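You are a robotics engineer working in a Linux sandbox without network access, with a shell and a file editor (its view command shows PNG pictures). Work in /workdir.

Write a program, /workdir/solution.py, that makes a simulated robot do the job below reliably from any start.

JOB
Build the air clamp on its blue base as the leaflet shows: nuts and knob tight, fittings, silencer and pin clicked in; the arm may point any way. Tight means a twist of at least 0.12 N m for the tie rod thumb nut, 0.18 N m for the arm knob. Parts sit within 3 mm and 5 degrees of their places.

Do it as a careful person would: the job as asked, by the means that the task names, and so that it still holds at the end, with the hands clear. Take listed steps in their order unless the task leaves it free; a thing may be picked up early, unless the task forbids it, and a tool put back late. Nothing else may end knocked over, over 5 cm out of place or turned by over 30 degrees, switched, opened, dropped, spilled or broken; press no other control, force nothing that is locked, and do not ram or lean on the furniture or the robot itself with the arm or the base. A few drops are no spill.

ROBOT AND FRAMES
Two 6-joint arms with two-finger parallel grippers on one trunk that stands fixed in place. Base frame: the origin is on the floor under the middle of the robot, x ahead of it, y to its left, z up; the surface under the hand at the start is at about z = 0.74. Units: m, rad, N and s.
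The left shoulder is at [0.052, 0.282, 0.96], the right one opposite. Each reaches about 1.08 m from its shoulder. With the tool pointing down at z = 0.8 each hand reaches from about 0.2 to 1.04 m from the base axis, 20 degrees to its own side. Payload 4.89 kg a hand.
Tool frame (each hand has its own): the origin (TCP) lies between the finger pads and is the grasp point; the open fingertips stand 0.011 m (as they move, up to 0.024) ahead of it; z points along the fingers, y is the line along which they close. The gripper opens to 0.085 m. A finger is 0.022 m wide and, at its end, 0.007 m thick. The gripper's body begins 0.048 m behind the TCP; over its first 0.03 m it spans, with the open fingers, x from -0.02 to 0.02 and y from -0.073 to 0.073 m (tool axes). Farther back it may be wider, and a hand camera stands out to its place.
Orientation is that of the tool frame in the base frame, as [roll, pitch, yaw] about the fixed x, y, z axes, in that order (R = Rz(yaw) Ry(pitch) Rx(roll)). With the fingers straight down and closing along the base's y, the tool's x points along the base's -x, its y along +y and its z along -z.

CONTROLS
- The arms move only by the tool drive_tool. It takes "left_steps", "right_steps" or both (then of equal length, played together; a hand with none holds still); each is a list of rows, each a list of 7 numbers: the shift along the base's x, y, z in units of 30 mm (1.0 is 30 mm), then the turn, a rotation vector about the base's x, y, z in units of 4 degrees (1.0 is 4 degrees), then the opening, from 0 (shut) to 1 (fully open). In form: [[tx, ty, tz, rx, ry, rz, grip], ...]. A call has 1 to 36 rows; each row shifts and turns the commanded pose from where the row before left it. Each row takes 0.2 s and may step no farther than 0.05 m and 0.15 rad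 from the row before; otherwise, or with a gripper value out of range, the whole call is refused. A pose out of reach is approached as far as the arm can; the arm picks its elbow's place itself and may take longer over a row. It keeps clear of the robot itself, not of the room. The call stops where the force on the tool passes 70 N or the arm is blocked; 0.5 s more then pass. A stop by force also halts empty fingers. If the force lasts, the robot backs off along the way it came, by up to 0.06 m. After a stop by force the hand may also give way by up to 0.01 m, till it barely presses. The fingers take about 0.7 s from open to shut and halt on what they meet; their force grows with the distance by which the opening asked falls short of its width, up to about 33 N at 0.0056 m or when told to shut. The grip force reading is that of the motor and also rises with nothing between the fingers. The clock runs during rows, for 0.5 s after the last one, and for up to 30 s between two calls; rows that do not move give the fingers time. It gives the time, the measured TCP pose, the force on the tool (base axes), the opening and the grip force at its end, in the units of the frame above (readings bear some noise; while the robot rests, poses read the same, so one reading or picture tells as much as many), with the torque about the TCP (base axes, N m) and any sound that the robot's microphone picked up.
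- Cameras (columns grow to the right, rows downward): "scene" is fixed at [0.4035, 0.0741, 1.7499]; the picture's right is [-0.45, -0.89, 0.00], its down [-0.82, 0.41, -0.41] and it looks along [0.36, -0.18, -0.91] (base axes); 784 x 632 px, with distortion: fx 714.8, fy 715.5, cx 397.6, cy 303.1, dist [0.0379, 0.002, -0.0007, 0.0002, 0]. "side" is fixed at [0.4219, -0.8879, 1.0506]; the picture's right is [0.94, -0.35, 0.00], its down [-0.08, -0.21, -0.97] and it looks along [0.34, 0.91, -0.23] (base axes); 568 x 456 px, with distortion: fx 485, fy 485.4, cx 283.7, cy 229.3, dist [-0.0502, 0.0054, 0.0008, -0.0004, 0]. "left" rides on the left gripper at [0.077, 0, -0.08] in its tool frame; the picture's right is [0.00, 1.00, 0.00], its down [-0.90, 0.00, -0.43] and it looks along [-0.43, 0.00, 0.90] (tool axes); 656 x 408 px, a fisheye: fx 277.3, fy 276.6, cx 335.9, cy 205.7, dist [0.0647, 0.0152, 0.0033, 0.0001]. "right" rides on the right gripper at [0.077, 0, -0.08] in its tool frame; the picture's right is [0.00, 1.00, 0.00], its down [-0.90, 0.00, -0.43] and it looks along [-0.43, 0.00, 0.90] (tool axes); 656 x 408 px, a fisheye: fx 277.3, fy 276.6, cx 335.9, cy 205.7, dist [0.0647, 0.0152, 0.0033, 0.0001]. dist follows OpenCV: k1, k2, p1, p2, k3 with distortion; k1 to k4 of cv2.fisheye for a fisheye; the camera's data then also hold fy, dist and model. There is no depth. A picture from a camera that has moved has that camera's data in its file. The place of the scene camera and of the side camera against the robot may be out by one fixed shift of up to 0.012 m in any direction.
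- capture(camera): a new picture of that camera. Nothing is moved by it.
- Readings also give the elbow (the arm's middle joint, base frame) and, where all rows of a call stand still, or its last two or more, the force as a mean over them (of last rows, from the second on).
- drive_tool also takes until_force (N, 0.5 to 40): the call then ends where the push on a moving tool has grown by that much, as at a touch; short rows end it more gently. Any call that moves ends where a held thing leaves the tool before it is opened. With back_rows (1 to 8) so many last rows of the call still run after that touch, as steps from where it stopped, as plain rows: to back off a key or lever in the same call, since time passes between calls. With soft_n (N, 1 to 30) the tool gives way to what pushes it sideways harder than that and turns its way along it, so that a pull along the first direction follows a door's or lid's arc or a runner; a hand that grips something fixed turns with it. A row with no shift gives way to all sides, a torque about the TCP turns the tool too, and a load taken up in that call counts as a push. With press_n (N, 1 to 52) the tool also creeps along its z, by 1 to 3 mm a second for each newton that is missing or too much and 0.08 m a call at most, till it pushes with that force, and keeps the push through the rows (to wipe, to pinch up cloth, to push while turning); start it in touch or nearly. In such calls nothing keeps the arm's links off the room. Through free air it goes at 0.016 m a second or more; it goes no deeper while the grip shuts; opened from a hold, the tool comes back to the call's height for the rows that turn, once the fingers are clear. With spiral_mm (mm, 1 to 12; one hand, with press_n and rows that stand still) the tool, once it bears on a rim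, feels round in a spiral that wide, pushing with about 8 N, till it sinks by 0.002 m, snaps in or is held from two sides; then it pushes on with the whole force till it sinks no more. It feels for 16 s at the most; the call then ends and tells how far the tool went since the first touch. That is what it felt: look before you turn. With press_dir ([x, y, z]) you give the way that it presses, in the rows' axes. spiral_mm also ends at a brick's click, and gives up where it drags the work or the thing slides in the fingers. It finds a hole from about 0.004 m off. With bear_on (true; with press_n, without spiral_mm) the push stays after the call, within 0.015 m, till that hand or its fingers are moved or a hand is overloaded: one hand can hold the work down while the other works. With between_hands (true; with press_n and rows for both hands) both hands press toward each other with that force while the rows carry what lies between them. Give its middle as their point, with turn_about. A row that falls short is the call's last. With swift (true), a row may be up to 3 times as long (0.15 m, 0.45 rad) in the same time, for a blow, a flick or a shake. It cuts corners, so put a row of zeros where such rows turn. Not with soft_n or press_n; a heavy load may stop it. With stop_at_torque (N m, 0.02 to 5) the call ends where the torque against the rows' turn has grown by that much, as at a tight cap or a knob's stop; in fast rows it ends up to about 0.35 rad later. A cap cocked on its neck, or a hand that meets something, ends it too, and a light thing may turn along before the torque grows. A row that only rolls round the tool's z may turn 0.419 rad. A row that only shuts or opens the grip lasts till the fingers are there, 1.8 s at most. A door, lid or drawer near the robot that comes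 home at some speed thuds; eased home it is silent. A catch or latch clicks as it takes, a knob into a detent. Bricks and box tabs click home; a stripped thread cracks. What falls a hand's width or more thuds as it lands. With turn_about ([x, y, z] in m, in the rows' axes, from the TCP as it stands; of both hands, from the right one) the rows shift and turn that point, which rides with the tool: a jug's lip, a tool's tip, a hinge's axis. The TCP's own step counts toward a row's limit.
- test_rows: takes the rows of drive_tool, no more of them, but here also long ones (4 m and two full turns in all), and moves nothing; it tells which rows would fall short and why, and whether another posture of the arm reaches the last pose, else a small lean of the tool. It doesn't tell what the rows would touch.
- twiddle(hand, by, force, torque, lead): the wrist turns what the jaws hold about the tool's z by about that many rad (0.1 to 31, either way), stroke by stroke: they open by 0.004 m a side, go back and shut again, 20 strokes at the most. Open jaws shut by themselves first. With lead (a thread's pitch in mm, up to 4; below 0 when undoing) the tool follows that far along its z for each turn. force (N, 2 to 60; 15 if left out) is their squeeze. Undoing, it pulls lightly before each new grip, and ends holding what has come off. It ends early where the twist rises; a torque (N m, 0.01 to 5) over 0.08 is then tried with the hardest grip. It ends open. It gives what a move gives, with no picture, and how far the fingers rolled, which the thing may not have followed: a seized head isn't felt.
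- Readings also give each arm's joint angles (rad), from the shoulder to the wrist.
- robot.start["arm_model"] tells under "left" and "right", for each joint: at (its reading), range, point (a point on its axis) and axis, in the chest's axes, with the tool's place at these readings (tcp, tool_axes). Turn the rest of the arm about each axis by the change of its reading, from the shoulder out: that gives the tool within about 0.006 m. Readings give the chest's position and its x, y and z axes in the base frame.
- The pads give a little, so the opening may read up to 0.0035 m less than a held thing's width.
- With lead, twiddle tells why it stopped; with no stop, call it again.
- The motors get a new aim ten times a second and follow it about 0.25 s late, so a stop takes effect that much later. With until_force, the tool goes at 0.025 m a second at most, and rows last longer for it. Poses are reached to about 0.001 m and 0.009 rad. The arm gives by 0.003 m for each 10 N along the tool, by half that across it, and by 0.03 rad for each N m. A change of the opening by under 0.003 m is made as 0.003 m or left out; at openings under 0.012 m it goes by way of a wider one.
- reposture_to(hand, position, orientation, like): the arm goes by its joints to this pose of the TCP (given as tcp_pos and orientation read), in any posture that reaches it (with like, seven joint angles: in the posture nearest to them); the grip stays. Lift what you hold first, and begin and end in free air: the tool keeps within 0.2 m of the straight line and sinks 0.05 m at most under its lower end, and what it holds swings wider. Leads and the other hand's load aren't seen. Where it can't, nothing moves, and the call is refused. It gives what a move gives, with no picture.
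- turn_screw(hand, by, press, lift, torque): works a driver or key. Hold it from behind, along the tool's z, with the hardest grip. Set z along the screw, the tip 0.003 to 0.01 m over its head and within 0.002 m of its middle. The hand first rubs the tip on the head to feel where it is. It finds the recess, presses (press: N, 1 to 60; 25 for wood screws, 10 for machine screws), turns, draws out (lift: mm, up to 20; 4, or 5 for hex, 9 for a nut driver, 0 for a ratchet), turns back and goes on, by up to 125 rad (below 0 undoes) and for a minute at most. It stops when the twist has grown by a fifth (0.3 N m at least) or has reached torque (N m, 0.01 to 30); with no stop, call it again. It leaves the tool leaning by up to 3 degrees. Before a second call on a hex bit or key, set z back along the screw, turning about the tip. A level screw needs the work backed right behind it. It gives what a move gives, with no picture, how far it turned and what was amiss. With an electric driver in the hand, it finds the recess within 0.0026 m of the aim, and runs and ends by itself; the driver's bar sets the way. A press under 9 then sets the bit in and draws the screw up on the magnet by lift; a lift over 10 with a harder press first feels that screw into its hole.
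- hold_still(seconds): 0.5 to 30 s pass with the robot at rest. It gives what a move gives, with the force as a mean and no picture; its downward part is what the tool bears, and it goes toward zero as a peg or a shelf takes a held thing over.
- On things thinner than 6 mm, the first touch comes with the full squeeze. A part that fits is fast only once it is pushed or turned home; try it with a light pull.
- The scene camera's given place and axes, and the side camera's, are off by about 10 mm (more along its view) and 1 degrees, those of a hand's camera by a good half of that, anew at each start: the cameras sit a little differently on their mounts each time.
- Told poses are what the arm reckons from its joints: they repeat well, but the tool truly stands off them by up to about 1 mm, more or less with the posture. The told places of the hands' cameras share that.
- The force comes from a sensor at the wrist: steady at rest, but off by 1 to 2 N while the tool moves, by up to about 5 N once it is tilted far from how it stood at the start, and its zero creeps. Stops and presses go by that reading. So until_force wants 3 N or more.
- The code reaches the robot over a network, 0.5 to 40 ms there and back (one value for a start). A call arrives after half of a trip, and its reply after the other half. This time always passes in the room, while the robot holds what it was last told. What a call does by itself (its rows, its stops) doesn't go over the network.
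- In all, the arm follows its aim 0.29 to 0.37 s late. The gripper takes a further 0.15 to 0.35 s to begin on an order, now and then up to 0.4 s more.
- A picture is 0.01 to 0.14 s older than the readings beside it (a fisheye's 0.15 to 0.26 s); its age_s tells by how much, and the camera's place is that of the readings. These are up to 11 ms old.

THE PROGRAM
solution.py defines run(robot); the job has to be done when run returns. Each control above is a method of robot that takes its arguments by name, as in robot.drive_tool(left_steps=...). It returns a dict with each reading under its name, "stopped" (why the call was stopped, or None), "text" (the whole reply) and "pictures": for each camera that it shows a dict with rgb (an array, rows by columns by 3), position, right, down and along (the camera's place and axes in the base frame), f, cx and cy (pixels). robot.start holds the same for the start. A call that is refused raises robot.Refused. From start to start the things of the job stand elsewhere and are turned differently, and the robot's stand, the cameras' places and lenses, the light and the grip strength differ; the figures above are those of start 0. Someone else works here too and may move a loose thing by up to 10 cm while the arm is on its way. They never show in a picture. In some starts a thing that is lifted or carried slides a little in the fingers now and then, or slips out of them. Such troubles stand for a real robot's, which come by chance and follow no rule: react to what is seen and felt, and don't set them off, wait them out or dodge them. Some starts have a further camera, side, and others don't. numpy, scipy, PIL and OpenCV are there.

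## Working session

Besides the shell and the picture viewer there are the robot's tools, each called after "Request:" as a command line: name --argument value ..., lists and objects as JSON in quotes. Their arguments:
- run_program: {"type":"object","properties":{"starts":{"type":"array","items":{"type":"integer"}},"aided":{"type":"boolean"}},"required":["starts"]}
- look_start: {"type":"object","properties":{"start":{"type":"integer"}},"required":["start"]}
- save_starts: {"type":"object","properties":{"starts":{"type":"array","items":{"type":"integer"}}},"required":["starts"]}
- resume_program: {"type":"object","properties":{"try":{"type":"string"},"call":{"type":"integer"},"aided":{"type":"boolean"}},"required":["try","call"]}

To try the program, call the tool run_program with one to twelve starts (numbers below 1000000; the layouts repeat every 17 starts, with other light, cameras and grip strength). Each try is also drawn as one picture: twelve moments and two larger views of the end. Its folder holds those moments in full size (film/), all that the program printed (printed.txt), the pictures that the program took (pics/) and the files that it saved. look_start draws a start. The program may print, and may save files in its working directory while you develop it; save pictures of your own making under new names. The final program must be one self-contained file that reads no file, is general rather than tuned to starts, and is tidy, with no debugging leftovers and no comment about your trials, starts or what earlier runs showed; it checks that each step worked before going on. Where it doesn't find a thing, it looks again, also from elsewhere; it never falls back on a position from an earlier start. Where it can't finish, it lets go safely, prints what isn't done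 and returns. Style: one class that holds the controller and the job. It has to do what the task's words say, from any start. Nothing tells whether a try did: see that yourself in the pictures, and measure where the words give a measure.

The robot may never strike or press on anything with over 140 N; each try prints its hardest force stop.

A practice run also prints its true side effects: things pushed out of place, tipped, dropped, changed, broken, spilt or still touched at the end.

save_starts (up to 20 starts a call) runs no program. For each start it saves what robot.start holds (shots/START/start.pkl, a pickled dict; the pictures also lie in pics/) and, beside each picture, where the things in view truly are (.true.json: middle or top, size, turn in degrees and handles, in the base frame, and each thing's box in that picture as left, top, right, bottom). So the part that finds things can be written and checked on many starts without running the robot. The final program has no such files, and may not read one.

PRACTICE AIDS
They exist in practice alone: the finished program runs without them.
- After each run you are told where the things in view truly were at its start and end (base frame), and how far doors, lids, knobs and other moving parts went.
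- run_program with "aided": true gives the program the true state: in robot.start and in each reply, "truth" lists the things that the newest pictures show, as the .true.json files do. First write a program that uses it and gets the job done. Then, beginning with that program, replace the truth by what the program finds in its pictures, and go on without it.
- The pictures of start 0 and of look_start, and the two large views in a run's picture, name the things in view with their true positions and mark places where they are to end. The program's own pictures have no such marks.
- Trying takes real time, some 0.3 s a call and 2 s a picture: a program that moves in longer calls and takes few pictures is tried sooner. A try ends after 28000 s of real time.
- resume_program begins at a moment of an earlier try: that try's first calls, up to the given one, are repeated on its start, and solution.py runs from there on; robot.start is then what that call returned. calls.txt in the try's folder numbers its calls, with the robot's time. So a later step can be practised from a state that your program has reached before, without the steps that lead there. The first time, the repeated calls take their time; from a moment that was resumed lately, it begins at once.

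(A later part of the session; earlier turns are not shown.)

View /workdir/v/a.png

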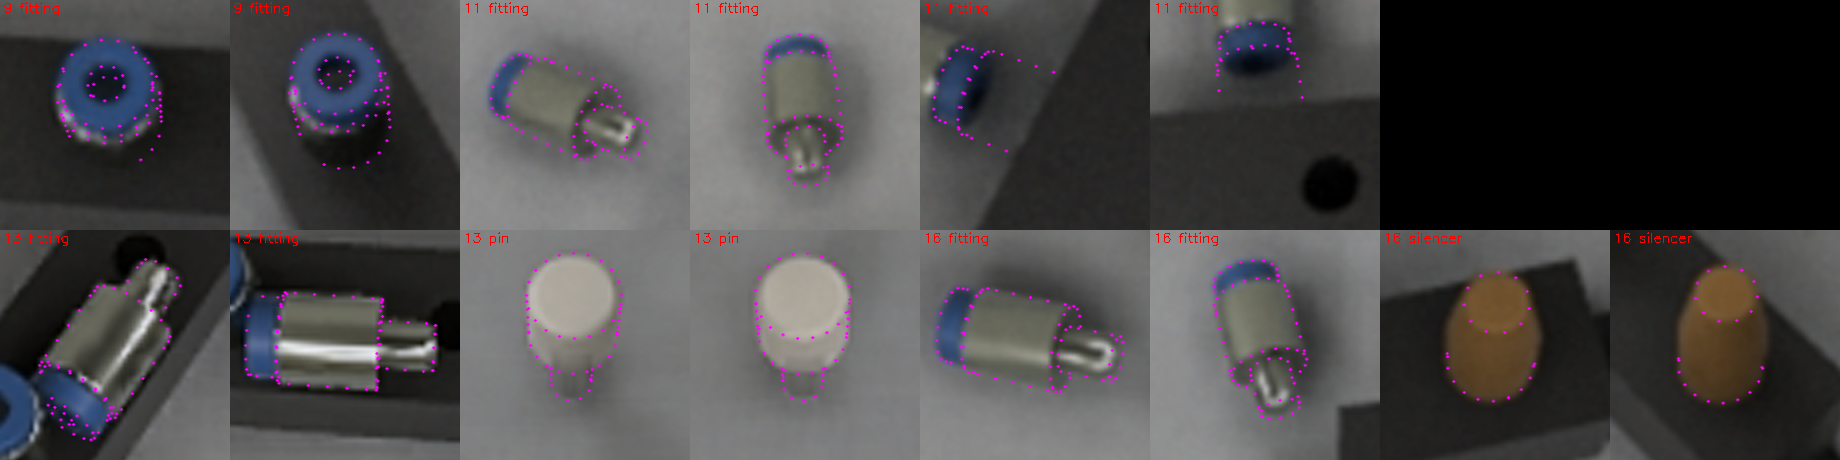

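```bash
cd /workdir; ls; ls src src/parts; wc -l src/parts/*; cat src/parts/a_model.py
```

```text
ba.pkl
cal_all.pkl
cal_l0.pkl
cal_r0.pkl
devbase.py
devfull.py
dims.pkl
dv.py
ed.py
efit.py
kin.py
lg.sh
lib.py
mk.py
mon.sh
mont.py
pics
rect.py
runs
shots
solution.py
src
start0
t1.py
t2.py
t3.py
t4.py
t5.py
t6.py
t7.py
t8.py
u1.py
u2.py
u3.py
u4.py
u5.py
u6.py
u7.py
u8.py
u9.py
v
w1.py
x1.py
x2.py
x3.py
x4.py
src:
collect.py
dev_tail.py
exp1.py
exp2.py
parts
parts_v032

src/parts:
a_model.py
b_init.py
c_vision.py
d_find.py
e_plan.py
f_job.py
  414 src/parts/a_model.py
  134 src/parts/b_init.py
  158 src/parts/c_vision.py
  147 src/parts/d_find.py
  107 src/parts/e_plan.py
  405 src/parts/f_job.py
 1365 total
"""Builds the air clamp on its blue base with two arms.

The parts are found in the hand cameras' pictures by fitting solid models to edges and colours. Each
part is gripped, carried and lowered under force guard, and checked in its place before the next one.
Lengths are in m, except in the models' definitions (mm). A hand's pose is [x, y, z, yaw, tilt]: the
fingers lean by tilt degrees from straight down toward the heading yaw, and close on a level line.
"""
import itertools
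from types import SimpleNamespace

import cv2
import numpy as np
from scipy.ndimage import gaussian_filter1d
from scipy.optimize import least_squares
from scipy.spatial.distance import cdist
from scipy.spatial.transform import Rotation

MM = 0.001
TABLE = 0.74
UP = np.array([0.0, 0.0, 1.0])
SIDE = {'left': 1, 'right': -1}
FULL_OPENING = 0.085
MOST_STRETCH = 0.807
MOST_ROLL = 168
GIVE = 0.0003
CAMERA_PLACE = np.array([0.077, 0.0, -0.0795])
CAMERA_AXES = Rotation.from_euler('xyz', [-25.5, 0, 90], degrees=True).as_matrix()

# Colours as logarithms against the table's: (red - green, blue - green, brightness) and their spreads.
COLOURS = {
    'blue': ((-0.55, 0.47, -0.65), (0.25, 0.16, 0.55)),
    'azure': ((-0.25, 0.28, -0.5), (0.15, 0.13, 0.5)),
    'green': ((-0.5, -0.38, -0.33), (0.17, 0.14, 0.45)),
    'yellow': ((0.16, -1.1, -0.2), (0.12, 0.38, 0.45)),
    'red': ((0.7, -0.07, -0.7), (0.3, 0.11, 0.6)),
    'brass': ((0.135, -0.44, -0.55), (0.09, 0.18, 0.55)),
    'orange': ((0.33, -0.45, -0.35), (0.11, 0.18, 0.45)),
    'black': ((0.01, -0.01, -1.15), (0.09, 0.09, 0.42)),
    'hole': ((0.0, 0.0, -1.6), (0.2, 0.2, 0.9)),
    'white': ((0.03, -0.03, 0.35), (0.07, 0.07, 0.2)),
    'grey': ((-0.01, -0.04, -0.25), (0.06, 0.07, 0.45)),
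}


def turn(degrees, axis=UP):
    return cv2.Rodrigues(np.radians(degrees) * np.asarray(axis, float))[0]


def block(colour, z0, z1, half_x, half_y, at=(0, 0), bore=0, holes=(), squares=()):
    """An upright box with a central bore and further holes (x, y, half width)."""
    return SimpleNamespace(colour=colour, z0=z0, z1=z1, half=(half_x, half_y), radii=None, at=at,
                           bore=bore, holes=holes, squares=squares)


def disc(colour, z0, z1, radius, at=(0, 0), bore=0, top_radius=None):
    """An upright cylinder or cone with a central bore."""
    return SimpleNamespace(colour=colour, z0=z0, z1=z1, half=(radius, radius), at=at, bore=bore,
                           radii=(radius, top_radius or radius), holes=(), squares=())


def spread(low, high, step, most=99):
    """The middles of equal pieces of about this step between low and high."""
    count = int(np.clip(round((high - low) / step), 1, most))
    return low + (np.arange(count) + 0.5) * (high - low) / count


def circle(x, y, z, radius, step=2.5):
    """Points and tangents along a level circle."""
    angle = spread(0, 2 * np.pi, min(step / radius, 0.7), 36)
    cos, sin = np.cos(angle), np.sin(angle)
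    return np.c_[x + radius * cos, y + radius * sin, z + 0 * cos, -sin, cos, 0 * cos]


def line(start, end, step=3.0, most=20):
    """Points and tangents along a straight line."""
    start, way = np.array(start, float), np.subtract(end, start)
    length = np.linalg.norm(way)
    along = spread(0, length, step, most)[:, None] / length
    return np.hstack([start + along * way, np.tile(way / length, (len(along), 1))])


def corners(x, y, half_x, half_y):
    return [(x + i * half_x, y + j * half_y) for i, j in ((-1, -1), (1, -1), (1, 1), (-1, 1))]


def rectangle(x, y, z, half_x, half_y):
    ends = corners(x, y, half_x, half_y)
    return np.vstack([line((*a, z), (*b, z)) for a, b in zip(ends, ends[1:] + ends[:1])])


def solid_edges(solid):
    (x, y), levels = solid.at, (solid.z0, solid.z1)
    if solid.radii:
        edges = [circle(x, y, z, radius) for z, radius in zip(levels, solid.radii)]
    else:
        edges = [rectangle(x, y, z, *solid.half) for z in levels]
        edges += [line((*at, solid.z0), (*at, solid.z1)) for at in corners(x, y, *solid.half)]
    for z in levels:
        edges += [circle(u, v, z, radius) for u, v, radius in [*solid.holes, (x, y, solid.bore)] if radius]
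        edges += [rectangle(u, v, z, half, half) for u, v, half in solid.squares]
    return np.vstack(edges)


def solid_skin(solid, step):
    """Points spread over a solid's faces, clear of its edges and holes."""
    (x, y), (half_x, half_y) = solid.at, solid.half
    heights = spread(solid.z0, solid.z1, step)
    if solid.radii:
        widths = np.interp(heights, (solid.z0, solid.z1), solid.radii)
        sides = np.vstack([circle(x, y, z, radius, step) for z, radius in zip(heights, widths)])
        ends = np.vstack([circle(x, y, z, radius, step) for z, outer in zip((solid.z0, solid.z1), solid.radii)
                          for radius in spread(solid.bore, outer, step)])
        return np.vstack([sides, ends])[:, :3]
    xs, ys = x + spread(-half_x, half_x, step), y + spread(-half_y, half_y, step)
    ends = np.array(list(itertools.product(xs, ys, (solid.z0, solid.z1))))
    for u, v, radius in [*solid.holes, *solid.squares, (x, y, solid.bore)]:
        ends = ends[np.hypot(ends[:, 0] - u, ends[:, 1] - v) > 1.15 * radius]
    return np.vstack([ends, list(itertools.product((x - half_x, x + half_x), ys, heights)),
                      list(itertools.product(xs, (y - half_y, y + half_y), heights))])


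def solid_table(solids):
    """One row per solid: middle, half sizes, outer radius and bore radius."""
    return MM * np.array([[*s.at, (s.z0 + s.z1) / 2, *s.half, (s.z1 - s.z0) / 2,
                           s.half[0] if s.radii else 1e3, s.bore] for s in solids])


def model(*solids, period=0, step=4.0):
    """A thing's shape about the middle of its foot. It looks the same after a turn by period degrees (0: round).

    The cloud covers all of it, the skin what has a known colour. Fallen over, it is tipped by lying degrees.
    """
    edges = np.vstack([solid_edges(solid) for solid in solids if solid.colour != 'mirror']) * ([MM] * 3 + [1] * 3)
    skins = [MM * solid_skin(solid, step) for solid in solids]
    skin = np.vstack(skins)
    colours = np.concatenate([[solid.colour] * len(points) for solid, points in zip(solids, skins)])
    cloud = np.vstack([skin] + [MM * solid_edges(solid)[:, :3] for solid in solids])
    coloured = np.flatnonzero(np.isin(colours, list(COLOURS)))
    coloured = coloured[np.linspace(0, len(coloured) - 1, min(len(coloured), 150)).astype(int)]
    lying = min(range(60, 121), key=lambda tip: ((skin.mean(0) - cloud) @ turn(tip, (0, 1, 0))[2]).max())
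    return SimpleNamespace(solids=solids, table=solid_table(solids), edges=edges, skin=skin[coloured],
                           colours=colours[coloured], cloud=cloud, period=period, height=cloud[:, 2].max(),
                           radius=np.hypot(cloud[:, 0], cloud[:, 1]).max(), middle=skin[coloured].mean(0) * UP,
                           lying=lying)


TIE_RODS = corners(0, 0, 19, 36)
PORTS = [(-51, 0), (-51, 34), (-51, -34)]
ROD_HOLES = [(x, y, 3.25) for x, y in TIE_RODS]
MODELS = {
    'base': model(block('mirror', 0, 10, 59, 64, at=(-15, 0)),
                  block('blue', 10, 25.8, 45.5, 46, at=(-18.7, 0), holes=[(x, y, 4.1) for x, y in PORTS]),
                  disc('steel', 26, 32, 6.2), *[disc('mirror', 26, 111, 3, at=at) for at in TIE_RODS], period=360),
    'gasket': model(block('green', 0, 3, 27, 45.9, bore=20.2, holes=ROD_HOLES), period=180),
    'barrel': model(block('grey', 0, 50, 27, 45.9, bore=19.8, holes=ROD_HOLES), period=180),
    'head': model(block('blue', 0, 17.8, 26.9, 45.9, bore=10.2, holes=ROD_HOLES), period=180),
    'buffer ring': model(disc('yellow', 0, 7.7, 13.8, bore=7.35)),
    'piston ring': model(disc('red', 0, 7.7, 17.9, bore=7.45)),
    'wiper': model(disc('black', 0, 7.4, 11.9, bore=7.3)),
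    'bush': model(disc('brass', 0, 17, 9.8, bore=7.3), disc('brass', 17, 23.7, 14, bore=7.3)),
    'piston rod': model(disc('brass', 0, 13.7, 19.3), disc('steel', 14, 94, 6.9),
                        disc('mirror', 94, 106.5, 5.5), disc('steel', 106.5, 119, 3.9)),
    'nut': model(disc('grey', 0, 21.8, 7.75, bore=3.05)),
    'knob': model(disc('black', 0, 5.7, 8.6, bore=4.1), disc('black', 5.7, 17.7, 13.3, bore=4.1)),
    'arm': model(block('red', 0, 13.8, 42.8, 10.85, holes=[(32, 0, 4.15)], squares=[(-29, 0, 4.65)]),
                 block('label', 13.5, 13.9, 12, 7.5, at=(3, 0)), period=360),
    'pin': model(disc('steel', 0, 25, 4), disc('white', 25, 41, 8)),
    'fitting': model(disc('steel', 0, 9, 3.9), disc('steel', 9, 25, 7.5), disc('azure', 25, 30, 6.6, bore=2.6)),
    'silencer': model(disc('steel', 0, 9, 3.9), disc('orange', 9, 35, 7, top_radius=4.5)),
    'gasket rack': model(block('black', 0, 4, 78, 34), *[block('black', 4, 13.5, 78, 4, at=(0, y)) for y in (-30, 30)],
                         period=180, step=6),
    'fitting rack': model(block('black', 0, 30, 78, 14), block('mirror', 0, 7, 98, 10), period=180, step=6),
    'leaflet': model(block('white', -2, 0, 148, 210, at=(148, 0)), block('mirror', -120, -2, 148, 220, at=(148, 0)),
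                     period=360, step=14),
}

# What gives a thing away from above: a colour at a height, between two radii (mm).
SIGNS = {
    'base': ('blue', 26, 0, 55), 'leaflet': ('white', 60, 0, 60), 'gasket': ('green', 3, 20, 40),
    'head': ('blue', 18, 10, 40), 'arm': ('red', 14, 14, 44), 'buffer ring': ('yellow', 8, 7, 14),
    'piston ring': ('red', 8, 7, 18), 'silencer': ('orange', 28, 0, 6), 'fitting': ('azure', 30, 0, 7),
    'piston rod': ('brass', 14, 7, 19), 'bush': ('brass', 24, 7, 14), 'barrel': ('hole', 50, 0, 19),
    'knob': ('black', 18, 0, 13), 'wiper': ('black', 7, 0, 12), 'pin': ('white', 41, 0, 8),
    'nut': ('hole', 22, 0, 3),
}
ONE_WAY_UP = ('bush', 'knob', 'pin', 'fitting', 'silencer', 'arm', 'piston rod')
ROUGHLY_MODELLED = ('piston rod', 'knob', 'fitting', 'silencer', 'pin', 'gasket rack', 'fitting rack', 'leaflet')
LEAFLET_LEAN = 57
RACK_TOP = TABLE + 14 * MM
RACK_HOLES = TABLE + 21 * MM
WORK_AREA = np.array([[0.5, -0.68], [1.16, 0.62]])
STAGING_AREA = np.array([[0.66, -0.4], [0.8, 0.34]])

# The loose parts in the order in which they are looked for, with the level that they stand at.
FEET = {'gasket': RACK_TOP, 'silencer': RACK_HOLES, 'fitting': RACK_HOLES, **dict.fromkeys(
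    ('head', 'arm', 'buffer ring', 'piston ring', 'piston rod', 'bush', 'barrel', 'knob', 'wiper', 'pin', 'nut'), TABLE)}

# Views of a spot: the hand's yaw against its arm's bearing, its tilt, and the camera's height over the spot.
RING = ((-150, -25, 0.235), (-95, -5, 0.215), (-50, 15, 0.195), (0, 25, 0.175), (0, 0, 0.215), (50, 15, 0.195),
        (95, -5, 0.215), (150, -25, 0.235))
GLANCES = ((0, 0, 0.2), (60, 5, 0.2), (-60, 5, 0.2))


def grip(width, low, top, yaw=0, aside=0):
    """Where the fingers take a part: its width there, the heights of the fingertips and of the face's top,
    the hand's yaw against the part, and the offset of the fingers' middle along their closing line."""
    return SimpleNamespace(width=width * MM, low=low * MM, top=top * MM, yaw=yaw, aside=aside * MM)


GRIPS = {
    'buffer ring': [grip(27.8, 1.2, 8)], 'piston ring': [grip(35.8, 1.2, 8)], 'wiper': [grip(23.8, 1.2, 7.5)],
    'gasket': [grip(54, -5, 3, 90)], 'head': [grip(54, 2, 18, 90)],
    'barrel': [grip(54, 24, 50, 90), grip(29.4, 32, 50, 0, 31.2), grip(29.4, 32, 50, 0, -31.2)],
    'piston rod': [grip(14, 68, 94)], 'bush': [grip(28, 17.2, 24)], 'nut': [grip(15.7, 11, 22)],
    'knob': [grip(26.6, 6.5, 18)], 'arm': [grip(21.8, 2, 14), grip(21.8, 2, 14, 180)],
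    'pin': [grip(16, 27, 41)], 'fitting': [grip(15, 12, 25)], 'silencer': [grip(13, 12, 25)],
}
SQUARE_GRIP = grip(8.8, 96, 106.5)
SPARE_OPENING = 0.013
TILTS = (0, 3, 5, 7, 10, 14, 18, 22, 26, 30, 34, 38, 42, 46, -5, -10, -16, -22, -28, -34, -40, -46)


def step(kind, seat, top, gate, at=(0, 0), fall=0, finish=None):
    """One part's way in, as heights of its foot over the table (mm): where it rests, where it first meets
    what guides it and where the guide is tightest; and how far it may slide down by itself."""
    return SimpleNamespace(kind=kind, at=MM * np.r_[at, seat], top=(top - seat) * MM, gate=(gate - seat) * MM,
                           fall=fall * MM, finish=finish)


STEPS = [
    step('buffer ring', 26, 32, 32, fall=2), step('gasket', 26, 111, 111, fall=50),
    step('barrel', 29, 111, 111, fall=20), step('piston rod', 34, 111, 79, fall=5),
    step('piston ring', 48, 154, 128, fall=48), step('buffer ring', 56, 154, 128, fall=40),
    step('gasket', 79, 154, 111, fall=20), step('head', 82, 154, 111, fall=10),
    step('bush', 84, 154, 128, fall=10), step('wiper', 108, 154, 128, fall=8),
    *[step('nut', 106, 111, 111, at=at, finish='screw') for at in TIE_RODS],
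    step('arm', 128, 154, 141, fall=3), step('knob', 149, 154, 154, finish='screw'),
    step('silencer', 18, 26, 26, at=PORTS[0], finish='click'),
    *[step('fitting', 18, 26, 26, at=at, finish='click') for at in PORTS[1:]],
    step('pin', 118, 142, 142, finish='click'),
]


def wrap(degrees, period=360):
    return (degrees + period / 2) % period - period / 2


def thing(kind, place, axes=np.eye(3), state='loose'):
    return SimpleNamespace(kind=kind, model=MODELS[kind], place=np.array(place, float), axes=np.array(axes),
                           state=state)


def resting(kind, spot, tip=0):
    """A thing on a surface with its middle over a spot, tipped over by an angle so that its foot points ahead."""
    item = thing(kind, np.zeros(3), turn(-tip, (0, 1, 0)))
    item.place = spot - np.r_[(item.axes @ item.model.middle)[:2], points_of(item)[:, 2].min()]
    return item


def middle_of(item):
    return item.place + item.axes @ item.model.middle


def heading(item):
    return np.degrees(np.arctan2(item.axes[1, 0], item.axes[0, 0]))


def fingertip(opening):
    """How far the fingertips stand ahead of the TCP."""
    return 0.024 - 0.05715 * (1 - np.sqrt(1 - (opening / 0.1143 - 0.1) ** 2))


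def gripper_table(opening, shorter=0):
    """The hand as solids in its tool frame: body, wrist, camera, its bracket, links and, last, the fingers."""
    half, tip = opening / MM / 2, fingertip(opening) / MM
    solids = [block('black', -78, -38, 22, 73), disc('black', -200, -78, 42),
              block('black', -120, -70, 25, 25, at=(90, 0)), block('black', -130, -80, 63, 20, at=(3, 0))]
    solids += [block('black', -48, tip - 36, 19.5, 14, at=(0, side * (half + 18))) for side in (-1, 1)]
    solids += [block('black', tip - 38, tip - shorter / MM, 11, 3.75, at=(0, side * (half + 3.75))) for side in (-1, 1)]
    return solid_table(solids)


def distance(table, points):
    """The signed distance of each point from the nearest of some solids, in their frame."""
    offset = np.abs(points[:, None] - table[:, :3])
    radial = np.hypot(offset[..., 0], offset[..., 1])
    beyond = offset - table[:, 3:6]
    beyond[..., 0] = np.maximum(beyond[..., 0], np.where(table[:, 7] > 0, table[:, 7] - radial, -1))
    outside = np.linalg.norm(np.maximum(beyond, 0), axis=2) + np.minimum(beyond.max(2), 0)
    return np.maximum(outside, radial - table[:, 6]).min(1)


def hidden(table, points, eye, grow):
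    """Which points some solids, grown by a margin, hide from the eye; all in the solids' frame."""
    start, ray = points[:, None] - table[:, :3], (eye - points + 1e-9)[:, None]
    near, far = (-table[:, 3:6] - grow - start) / ray, (table[:, 3:6] + grow - start) / ray
    level = (ray[..., :2] ** 2).sum(2)
    middle = -(start * ray)[..., :2].sum(2) / level
    miss = ((start + middle[..., None] * ray)[..., :2] ** 2).sum(2)
    outer = np.sqrt(np.maximum((table[:, 6] + grow) ** 2 - miss, 0) / level)
    inner = np.sqrt(np.maximum(np.maximum(table[:, 7] - grow, 0) ** 2 * (table[:, 7] > 0) - miss, 0) / level)
    enter = np.maximum(np.minimum(near, far).max(2), np.maximum(middle - outer, 0))
    leave = np.minimum(np.maximum(near, far).min(2), np.minimum(middle + outer, 1))
    return ((leave > enter) & ((enter < middle - inner) | (leave > middle + inner))).any(1)


def outline(item, eye):
    """Points and tangents of a thing's edges and of its round solids' rims as seen from the eye."""
    local = (eye - item.place) @ item.axes / MM
    edges = [item.model.edges]
    for solid in item.model.solids:
        x, y = local[:2] - solid.at
        if solid.radii and solid.colour != 'mirror' and np.hypot(x, y) > 2 * solid.radii[0]:
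            for side in (-1, 1):
                angle = np.arctan2(y, x) + side * np.arccos(solid.radii[0] / np.hypot(x, y))
                ends = [(solid.at[0] + radius * np.cos(angle), solid.at[1] + radius * np.sin(angle), z)
                        for radius, z in zip(solid.radii, (solid.z0, solid.z1))]
                edges.append(line(*ends, most=12) * ([MM] * 3 + [1] * 3))
    edges = np.vstack(edges)
    return edges[:, :3] @ item.axes.T + item.place, edges[:, 3:] @ item.axes.T


def tool_axes(pose):
    (cos_y, cos_t), (sin_y, sin_t) = np.cos(np.radians(pose[3:5])), np.sin(np.radians(pose[3:5]))
    return np.array([[-cos_y * cos_t, -sin_y, cos_y * sin_t], [-sin_y * cos_t, cos_y, sin_y * sin_t],
                     [-sin_t, 0, -cos_t]])


def posture(hand, pose):
    """The arm at a pose: its stretch from the shoulder, its bearing, its last joint's angle, and its links."""
    side, (_, closing, fingers) = SIDE[hand], tool_axes(pose).T
    shoulder, wrist = np.array([0.06, 0.42 * side, 0.96]), pose[:3] - 0.242 * fingers
    x, y = (wrist - shoulder)[:2]
    bearing = np.arctan2(y, x) + side * np.arcsin(0.1333 / max(np.hypot(x, y), 0.14))
    ahead, across = np.array([[np.cos(bearing), np.sin(bearing), 0], [-np.sin(bearing), np.cos(bearing), 0]])
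    link = ahead * -fingers[2] + UP * (fingers @ ahead)
    link /= np.linalg.norm(link)
    knuckle = wrist - 0.0997 * link
    forearm = knuckle + side * 0.1333 * across
    stretch = np.linalg.norm(forearm - shoulder)
    out, part = (forearm - shoulder) / stretch, (0.425 ** 2 - 0.392 ** 2 + stretch ** 2) / (2 * stretch)
    elbow = shoulder + part * out + np.sqrt(max(0.425 ** 2 - part ** 2, 0)) * (UP * (out @ ahead) - ahead * out[2])
    turned = pose[3] - np.degrees(bearing)
    roll = np.degrees(np.arctan2(-link @ closing, -link @ tool_axes(pose)[:, 0]))
    return SimpleNamespace(stretch=stretch, ahead=ahead, bearing=np.degrees(bearing), roll=turned + wrap(roll - turned),
                           joints=np.array([elbow, forearm, knuckle, wrist]))


def within_reach(hand, pose):
    arm = posture(hand, pose)
    return 0.3 < arm.stretch <= MOST_STRETCH + MM and abs(arm.roll) < MOST_ROLL


def drawn_in(hand, pose):
    """The pose, drawn toward the shoulder as far as the arm's length demands."""
    pose = np.array(pose, float)
    for _ in range(8):
        arm = posture(hand, pose)
        if arm.stretch <= MOST_STRETCH + MM:
            break
        pose[:3] -= arm.ahead * (arm.stretch - MOST_STRETCH)
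    return pose


def unwound(hand, pose):
    """The pose with the one of its equal yaws that the last joint reaches."""
    pose = np.array(pose, float)
    pose[3] -= 360 * round(posture(hand, pose).roll / 360)
    return pose


def grip_pose(hold, place, yaw, tilt):
    """The hand's pose for a grip on an upright part. The more it tilts, the nearer to the part's axis
    its lowest corner goes, so that the pads still bear on a flat part."""
    pose = np.r_[place, yaw, tilt]
    axes, lean, sign = tool_axes(pose), np.radians(abs(tilt)), 1 if tilt >= 0 else -1
    back = np.clip(0.17 * (hold.top - hold.low) / max(np.tan(lean), 1e-6), 2 * MM, 11 * MM * np.cos(lean))
    corner = place + hold.low * UP - sign * back * turn(yaw)[:, 0] + hold.aside * axes[:, 1]
    corner[2] = max(corner[2], TABLE + 0.7 * MM)
    pose[:3] = corner - sign * 11 * MM * axes[:, 0] - fingertip(hold.width) * axes[:, 2]
    return pose


def between(start, end, step, angle, eased=False):
    """Poses from after start up to end, no more than a step and an angle apart."""
    way = end - start
    count = max(np.linalg.norm(way[:3]) / step, np.linalg.norm(way[3:]) / angle)
    shares = np.linspace(0, 1, int(np.ceil(count * (1.5 if eased else 1))) + 1)[1:]
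    return list(start + np.outer(shares ** 2 * (3 - 2 * shares) if eased else shares, way))


def points_of(item):
    return item.model.cloud @ item.axes.T + item.place


def raised(pose, rise):
    return pose + np.array([0, 0, rise, 0, 0])


def colour_match(tones, colour, shaded=False):
    """How well table-relative tones fit a colour, from 0 to 1. In deep shade it is darker and paler."""
    middle, width = np.float32(COLOURS[colour])
    if shaded:
        middle, width = middle * (0.8, 0.8, 1) - (0, 0, 0.8), width * (1, 1.3, 2)
    return np.exp(-0.5 * (((tones - middle) / width) ** 2).sum(-1))


def sample(image, pixels):
    """The image's values at the nearest pixels."""
    columns = np.clip(np.rint(pixels[..., 0]).astype(np.intp), 0, image.shape[1] - 1)
    rows = np.clip(np.rint(pixels[..., 1]).astype(np.intp), 0, image.shape[0] - 1)
    return image.reshape(-1, *image.shape[2:]).take(rows * image.shape[1] + columns, axis=0)
```

```bash
cd /workdir; cat src/parts/b_init.py; cat src/parts/c_vision.py
```

```text
class ClampBuilder:
    """The controller of both arms and the job. A step that fails raises RuntimeError with its reason."""

    def __init__(self, robot):
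        self.robot = robot
        self.readings = robot.start
        self.asked = {hand: FULL_OPENING for hand in SIDE}
        self.errors = {hand: np.zeros((3, 3)) for hand in SIDE}
        self.grey = {hand: np.full(3, 128.0) for hand in SIDE}
        self.things = []
        self.lost = []
        self.base = None
        self.held = None
        self.placed = None
        self.at_work = None
        self.done = 0
        self.aims = {hand: SimpleNamespace(place=self.tool(hand)[0], axes=self.tool(hand)[1], landings=1)
                     for hand in SIDE}

    # ---------------------------------------------------------------- moving

    def tool(self, hand):
        """The tool's measured place and axes."""
        return (self.readings[hand + '_tcp_pos'] + self.errors[hand][2],
                Rotation.from_euler('xyz', self.readings[hand + '_orientation']).as_matrix())

    def pose(self, hand):
        (place, axes), joints = self.tool(hand), self.readings[hand + '_joint angles']
        about = SIDE[hand] * np.degrees(joints[6] - joints[0])
        yaw = about + wrap(np.degrees(np.arctan2(-axes[0, 1], axes[1, 1])) - about)
        return np.r_[place, yaw, np.degrees(np.arctan2(-axes[2, 0], -axes[2, 2]))]

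    def opening(self, hand):
        return self.readings[hand + '_opening']

    def drive(self, hand, poses, rest=0, **options):
        """Takes a hand through poses, a row each, then rests some rows. Tells whether it ran to the end."""
        aim, rows = self.aims[hand], []
        for pose in poses:
            shift = pose[:3] - self.errors[hand][2] - aim.place
            twist = Rotation.from_matrix(tool_axes(pose) @ aim.axes.T).as_rotvec(degrees=True)
            count = 1 + int(max(np.linalg.norm(shift) / 0.049, np.linalg.norm(twist) / 8.4))
            rows += [np.r_[shift / 0.03, twist / 4] / count] * count
            aim.place, aim.axes = aim.place + shift, tool_axes(pose)
        rows = [[float(value) for value in (*row, self.asked[hand] / FULL_OPENING)] for row in rows + [[0] * 6] * rest]
        for first in range(0, len(rows), 36):
            self.readings = self.robot.drive_tool(**{hand + '_steps': rows[first:first + 36]}, **options)
            if self.readings['stopped']:
                break
        if self.readings['stopped'] or 'press_n' in options:
            self.reckon_aim(hand)
        elif poses:
            self.reckon_aim(hand, aim.landings)
        self.track_held()
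        return not self.readings['stopped']

    def reckon_aim(self, hand, landings=0):
        """Rows count from the commanded pose, which is not told. The arm lands scattered round it, so it is
        reckoned as a running mean over the landings, begun anew after a stop or a push."""
        aim, (place, axes) = self.aims[hand], self.tool(hand)
        shift, twist = place - self.errors[hand][2] - aim.place, Rotation.from_matrix(axes @ aim.axes.T).as_rotvec()
        self.note('aim', landings, shift * 1000, twist * 57.3)
        aim.landings = min(landings + 1, 5) if np.linalg.norm(shift) < 2 * MM and np.linalg.norm(twist) < 0.02 else 1
        aim.place, aim.axes = aim.place + shift / aim.landings, cv2.Rodrigues(twist / aim.landings)[0] @ aim.axes

    def track_held(self):
        """Keeps the held part's pose up to date, and notices when it has left the fingers."""
        if self.held:
            item, (place, axes) = self.held.item, self.tool(self.held.hand)
            item.place, item.axes = place + axes @ self.held.offset, axes @ self.held.axes
            if self.opening(self.held.hand) < self.held.width - 3 * MM or 'left the tool' in self.readings['text']:
                self.held = None
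                self.lose(item)
                raise RuntimeError(f'the {item.kind} slipped out of the fingers')

    def set_fingers(self, hand, opening):
        self.asked[hand] = min(opening, FULL_OPENING)
        self.drive(hand, [], rest=2)

    def feel(self, hand, goal, force):
        """Moves slowly toward the goal, but stops at a touch. Tells whether it got there."""
        return self.drive(hand, between(self.pose(hand), goal, 4.5 * MM, 2), until_force=force)

    def press(self, hand, force, **options):
        """Pushes straight down with a force, then eases off. Tells whether a snap was heard."""
        free = self.readings[hand + '_ft_force'][2]
        self.drive(hand, [], rest=8, press_n=force, press_dir=[0, 0, -1], **options)
        snapped, push = 'snap' in self.readings.get('heard', ''), self.readings[hand + '_ft_force'][2] - free
        self.note('press', force, options, push, self.readings.get('heard'), self.readings['stopped'], self.readings['text'].split('stops so far')[0][-150:])
        self.aims[hand].place[2] -= max(push, 0) * GIVE
        self.drive(hand, [self.pose(hand)], rest=1)
        return snapped

    def travel(self, hand, goal, opening=None):
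        """Takes a hand through free air to the goal. The other arm goes to its side first."""
        if self.at_work not in (hand, None):
            self.park(self.at_work)
        self.at_work = hand
        self.follow(hand, self.route(hand, goal, opening), opening)

    def follow(self, hand, stations, opening=None):
        pace, poses = 0.03 if self.held else 0.042, []
        for start, end in zip(stations, stations[1:]):
            poses += [drawn_in(hand, pose) for pose in between(start, end, pace, 7, eased=True)]
        self.asked[hand] = self.asked[hand] if opening is None else min(opening, FULL_OPENING)
        for way in (poses, stations[-1:]):
            if not self.drive(hand, way, rest=2):
                break
            if np.linalg.norm((self.pose(hand) - stations[-1])[:3]) < 3 * MM:
                return
        raise RuntimeError(f'the {hand} hand was held up on its way')

    def park(self, hand):
        self.follow(hand, self.route(hand, np.array([0.5, 0.58 * SIDE[hand], 1.0, 0, 0])))
        if self.at_work == hand:
            self.at_work = None

    def clear_above(self, hand, pose, *openings):
        """The first pose from this one upward that is in reach and well clear of all things."""
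        cloud, pose = self.obstacles(), drawn_in(hand, pose)
        while pose[2] < 1.1 and min(self.clearance(hand, pose, width, cloud) for width in openings) < 0.012:
            pose = drawn_in(hand, raised(pose, 0.01))
        return pose

    def withdraw(self, hand):
        """Lifts an open hand straight out from between the things."""
        start = self.pose(hand)
        top = self.clear_above(hand, raised(start, 0.03), 0, self.opening(hand), FULL_OPENING)
        self.follow(hand, [start, np.r_[start[:2], top[2:]], top] if within_reach(hand, np.r_[start[:2], top[2:]])
                    else [start, drawn_in(hand, raised(start, 0.02)), top])

    def look(self, hand):
        return self.make_view(hand, self.robot.capture(camera=hand)['pictures'][hand], self.readings)

    # ---------------------------------------------------------------- pictures

    def make_view(self, hand, picture, readings):
        """Prepares a picture: the camera's told place, colours against the table's, and edge directions."""
        tool = Rotation.from_euler('xyz', readings[hand + '_orientation']).as_matrix()
        tcp = np.array(readings[hand + '_tcp_pos'])
        told = np.array([picture['right'], picture['down'], picture['along']]).T
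        view = SimpleNamespace(
            hand=hand, lens=picture, tool=tool, tcp=tcp, gripper=gripper_table(readings[hand + '_opening']),
            told_axes=Rotation.from_matrix([told, tool @ CAMERA_AXES]).mean().as_matrix(),
            told_eye=(np.array(picture['position']) + tcp + tool @ CAMERA_PLACE) / 2)
        smooth = cv2.GaussianBlur(picture['rgb'].astype(np.float32), (0, 0), 0.9)
        rows, columns = np.indices(smooth.shape[:2])
        view.usable = np.hypot((columns - picture['cx']) / picture['f'], (rows - picture['cy']) / picture['fy']) < 1.15
        view.usable[:4] = view.usable[-4:] = view.usable[:, :4] = view.usable[:, -4:] = False
        table = np.array(list(itertools.product(spread(0.6, 1.0, 0.015), spread(-0.55, 0.55, 0.015), [TABLE])))
        table = table[self.visible(view, table, ())]
        grey = np.median(sample(smooth, self.project(view, table)), axis=0) if len(table) > 30 else self.grey[hand]
        self.grey[hand] = view.grey = grey
        logs = np.log((smooth / grey + 0.06) / 1.06)
        view.tones = np.dstack([logs[..., 0] - logs[..., 1], logs[..., 2] - logs[..., 1], logs.mean(2)]).astype(np.float16)
        slope = (cv2.Sobel(logs, -1, 1, 0) + 1j * cv2.Sobel(logs, -1, 0, 1)) / 8
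        doubled = (slope ** 2).mean(2) / ((abs(slope) ** 2).mean(2) + 0.025 ** 2)
        view.edges = np.dstack([doubled.real, doubled.imag]).astype(np.float16)
        return view

    def camera(self, view):
        """The camera's place and axes, with the errors of its mount and of its arm taken out."""
        shift, twist, arm_error = self.errors[view.hand]
        return view.told_eye + view.told_axes @ shift + arm_error, view.told_axes @ cv2.Rodrigues(twist)[0]

    def project(self, view, points):
        eye, axes = self.camera(view)
        local, lens = (points - eye) @ axes, view.lens
        off_axis = np.hypot(local[..., 0], local[..., 1]) + 1e-12
        angle = np.arctan2(off_axis, local[..., 2])
        scale = angle * np.polyval([*lens['dist'][::-1], 1], angle * angle) / off_axis
        return local[..., :2] * scale[..., None] * (lens['f'], lens['fy']) + (lens['cx'], lens['cy'])

    def visible(self, view, points, things, own=None):
        """Which points lie in the picture, hidden neither by the fingers nor by these things."""
        eye = self.camera(view)[0]
        seen = sample(view.usable, self.project(view, points))
        seen[seen] = ~hidden(np.delete(view.gripper, 2, 0), (points[seen] - view.tcp) @ view.tool,
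                             (eye - view.tcp) @ view.tool, 2.5 * MM)
        if own is not None:
            seen[seen] = ~hidden(own.model.table, (points[seen] - own.place) @ own.axes,
                                 (eye - own.place) @ own.axes, -0.3 * MM)
        if not seen.any():
            return seen
        rays = points[seen] - eye
        rays /= np.linalg.norm(rays, axis=1, keepdims=True)
        for other in things:
            toward = other.place + other.axes[:, 2] * other.model.height / 2 - eye
            size = np.hypot(other.model.radius, other.model.height / 2)
            if other is not own and seen.any() and toward @ toward - max((rays @ toward).max(), 0) ** 2 < size ** 2:
                seen[seen] = ~hidden(other.model.table, (points[seen] - other.place) @ other.axes,
                                     (eye - other.place) @ other.axes, 0.7 * MM)
        return seen

    def seen_edges(self, view, item):
        """A thing's visible edge points, with their pixels and the edges' normals in the picture."""
        points, tangents = outline(item, self.camera(view)[0])
        seen = self.visible(view, points, self.things, item)
        points, tangents = points[seen], tangents[seen]
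        pixels = self.project(view, points)
        along = self.project(view, points + 1e-4 * tangents) - pixels
        normals = np.c_[along[:, 1], -along[:, 0]] / (np.linalg.norm(along, axis=1, keepdims=True) + 1e-12)
        return points, pixels, normals

    def pixel_slopes(self, view, points):
        """How far the points' pixels move for a shift along each axis: points by axes by 2."""
        return (self.project(view, points[:, None] + 1e-5 * np.eye(3)) - self.project(view, points)[:, None]) / 1e-5

    # ---------------------------------------------------------------- fitting models to pictures

    def scores(self, item, views, shifts=np.zeros((1, 3))):
        """How well edges and colours bear out the thing after each shift, and how many points tell."""
        edge_sum, colour_sum, edge_count, colour_count = 0.0, 0.0, 0, 0
        skin, colours = item.model.skin @ item.axes.T + item.place, item.model.colours
        for view in views:
            points, pixels, normals = self.seen_edges(view, item)
            moved = pixels[:, None] + shifts @ self.pixel_slopes(view, points)
            doubled = np.c_[normals[:, 0] ** 2 - normals[:, 1] ** 2, 2 * normals[:, 0] * normals[:, 1]]
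            edge_sum += np.einsum('nj,nkj->k', doubled, sample(view.edges, moved))
            edge_count += len(points)
            seen = self.visible(view, skin, self.things, item)
            for colour in set(colours[seen]):
                points = skin[seen & (colours == colour)]
                moved = self.project(view, points)[:, None] + shifts @ self.pixel_slopes(view, points)
                colour_sum += colour_match(sample(view.tones, moved), colour, item.state == 'inside').sum(0)
            colour_count += seen.sum()
        return edge_sum / max(edge_count, 1), colour_sum / max(colour_count, 1) + 0 * edge_sum, edge_count

    def search(self, item, views, reach, step, angles=(0,), rises=(0,)):
        """Moves the thing to the best of the level shifts within reach, the rises and the turns by these angles."""
        line_up = np.arange(-round(reach / step), round(reach / step) + 1) * step
        shifts = np.array(list(itertools.product(line_up, line_up, rises)))
        middle, results = middle_of(item), []
        for axes in [turn(angle) @ item.axes for angle in angles]:
            item.place, item.axes = middle - axes @ item.model.middle, axes
            edge, colour, _ = self.scores(item, views, shifts)
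            results.append(((edge + colour).max(), item.place + shifts[(edge + colour).argmax()], axes))
        best, item.place, item.axes = max(results, key=lambda result: result[0])
        return best

    @staticmethod
    def edge_offsets(view, pixels, normals, reach):
        """The offset along each normal to the edge in the picture, and whether there is one."""
        steps = np.arange(-reach - 2, reach + 2.01, 0.25)
        profile = 0
        for aside in (-0.7, 0, 0.7):
            grid = (pixels + aside * normals[:, ::-1] * (1, -1))[:, None] + normals[:, None] * steps[:, None]
            profile = profile + cv2.remap(view.lens['rgb'], grid.astype(np.float32), None, cv2.INTER_CUBIC) / 3
        slope = 4 * np.linalg.norm(gaussian_filter1d(profile * 128 / view.grey, 2.0, axis=1, order=1), axis=2)
        before, here, after = slope[:, 7:-9], slope[:, 8:-8], slope[:, 9:-7]
        rank = np.sqrt(here) * ((here >= before) & (here > after)) * np.exp(-0.5 * (steps[8:-8] / reach) ** 2)
        at = np.arange(len(pixels)), rank.argmax(1)
        between = 0.5 * (before[at] - after[at]) / np.minimum(before[at] - 2 * here[at] + after[at], -1e-6)
        return steps[8:-8][at[1]] + 0.25 * between.clip(-1, 1), (rank[at] > 0) & (here[at] > 5)

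    def refine(self, items, views, freedom=(5, 5, 0, 0, 0, 5), reaches=(3, 2, 1.5, 1.5), calibrate=False):
        """Fits the things' poses to the edges; freedom is how far they may shift (mm) and turn (degrees).

        With calibrate, the errors of the cameras' mounts and of the arms are fitted too.
        """
        freedom = np.maximum(freedom, 1e-4) * np.repeat([MM, np.pi / 180], 3)
        leeway = np.repeat([0.01, 0.02, 0.0003], 3) * (1 if calibrate else 1e-6)
        prior = np.r_[leeway, leeway, np.tile(freedom, len(items))] ** -2
        total = np.zeros(len(prior))
        for reach in reaches:
            slopes, offsets = [np.zeros((0, len(prior)))], [np.zeros(0)]
            for view, (index, item) in itertools.product(views, enumerate(items)):
                if np.linalg.norm(item.place - view.told_eye) > 0.5:
                    continue
                points, pixels, normals = self.seen_edges(view, item)
                if len(points) < 6:
                    continue
                offset, found = self.edge_offsets(view, pixels, normals, reach)
                points, (eye, axes) = points[found], self.camera(view)
                pull = np.einsum('nij,nj->ni', self.pixel_slopes(view, points), normals[found])
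                rows, first = np.zeros((len(points), len(prior))), 9 * (view.hand == 'right')
                rows[:, first:first + 9] = -np.c_[pull @ axes, np.cross(points - eye, pull) @ axes, pull]
                rows[:, 18 + 6 * index:24 + 6 * index] = np.c_[pull, np.cross(points - item.place, pull)]
                slopes.append(rows)
                offsets.append(offset[found])
            slopes, offsets, step = np.vstack(slopes), np.concatenate(offsets), np.zeros(len(prior))
            for scale in (1, 0.5, 0.3, 0.3):
                weighted = slopes.T / (1 + ((offsets - slopes @ step) / (scale * reach)) ** 2)
                step = np.linalg.solve(weighted @ slopes + np.diag(prior), weighted @ offsets - prior * total)
            total += step
            for item, change in zip(items, step[18:].reshape(-1, 6)):
                item.place, item.axes = item.place + change[:3], cv2.Rodrigues(change[3:])[0] @ item.axes
            if calibrate:
                for hand, change in zip(SIDE, step[:18].reshape(2, 3, 3)):
                    self.errors[hand] += change
```

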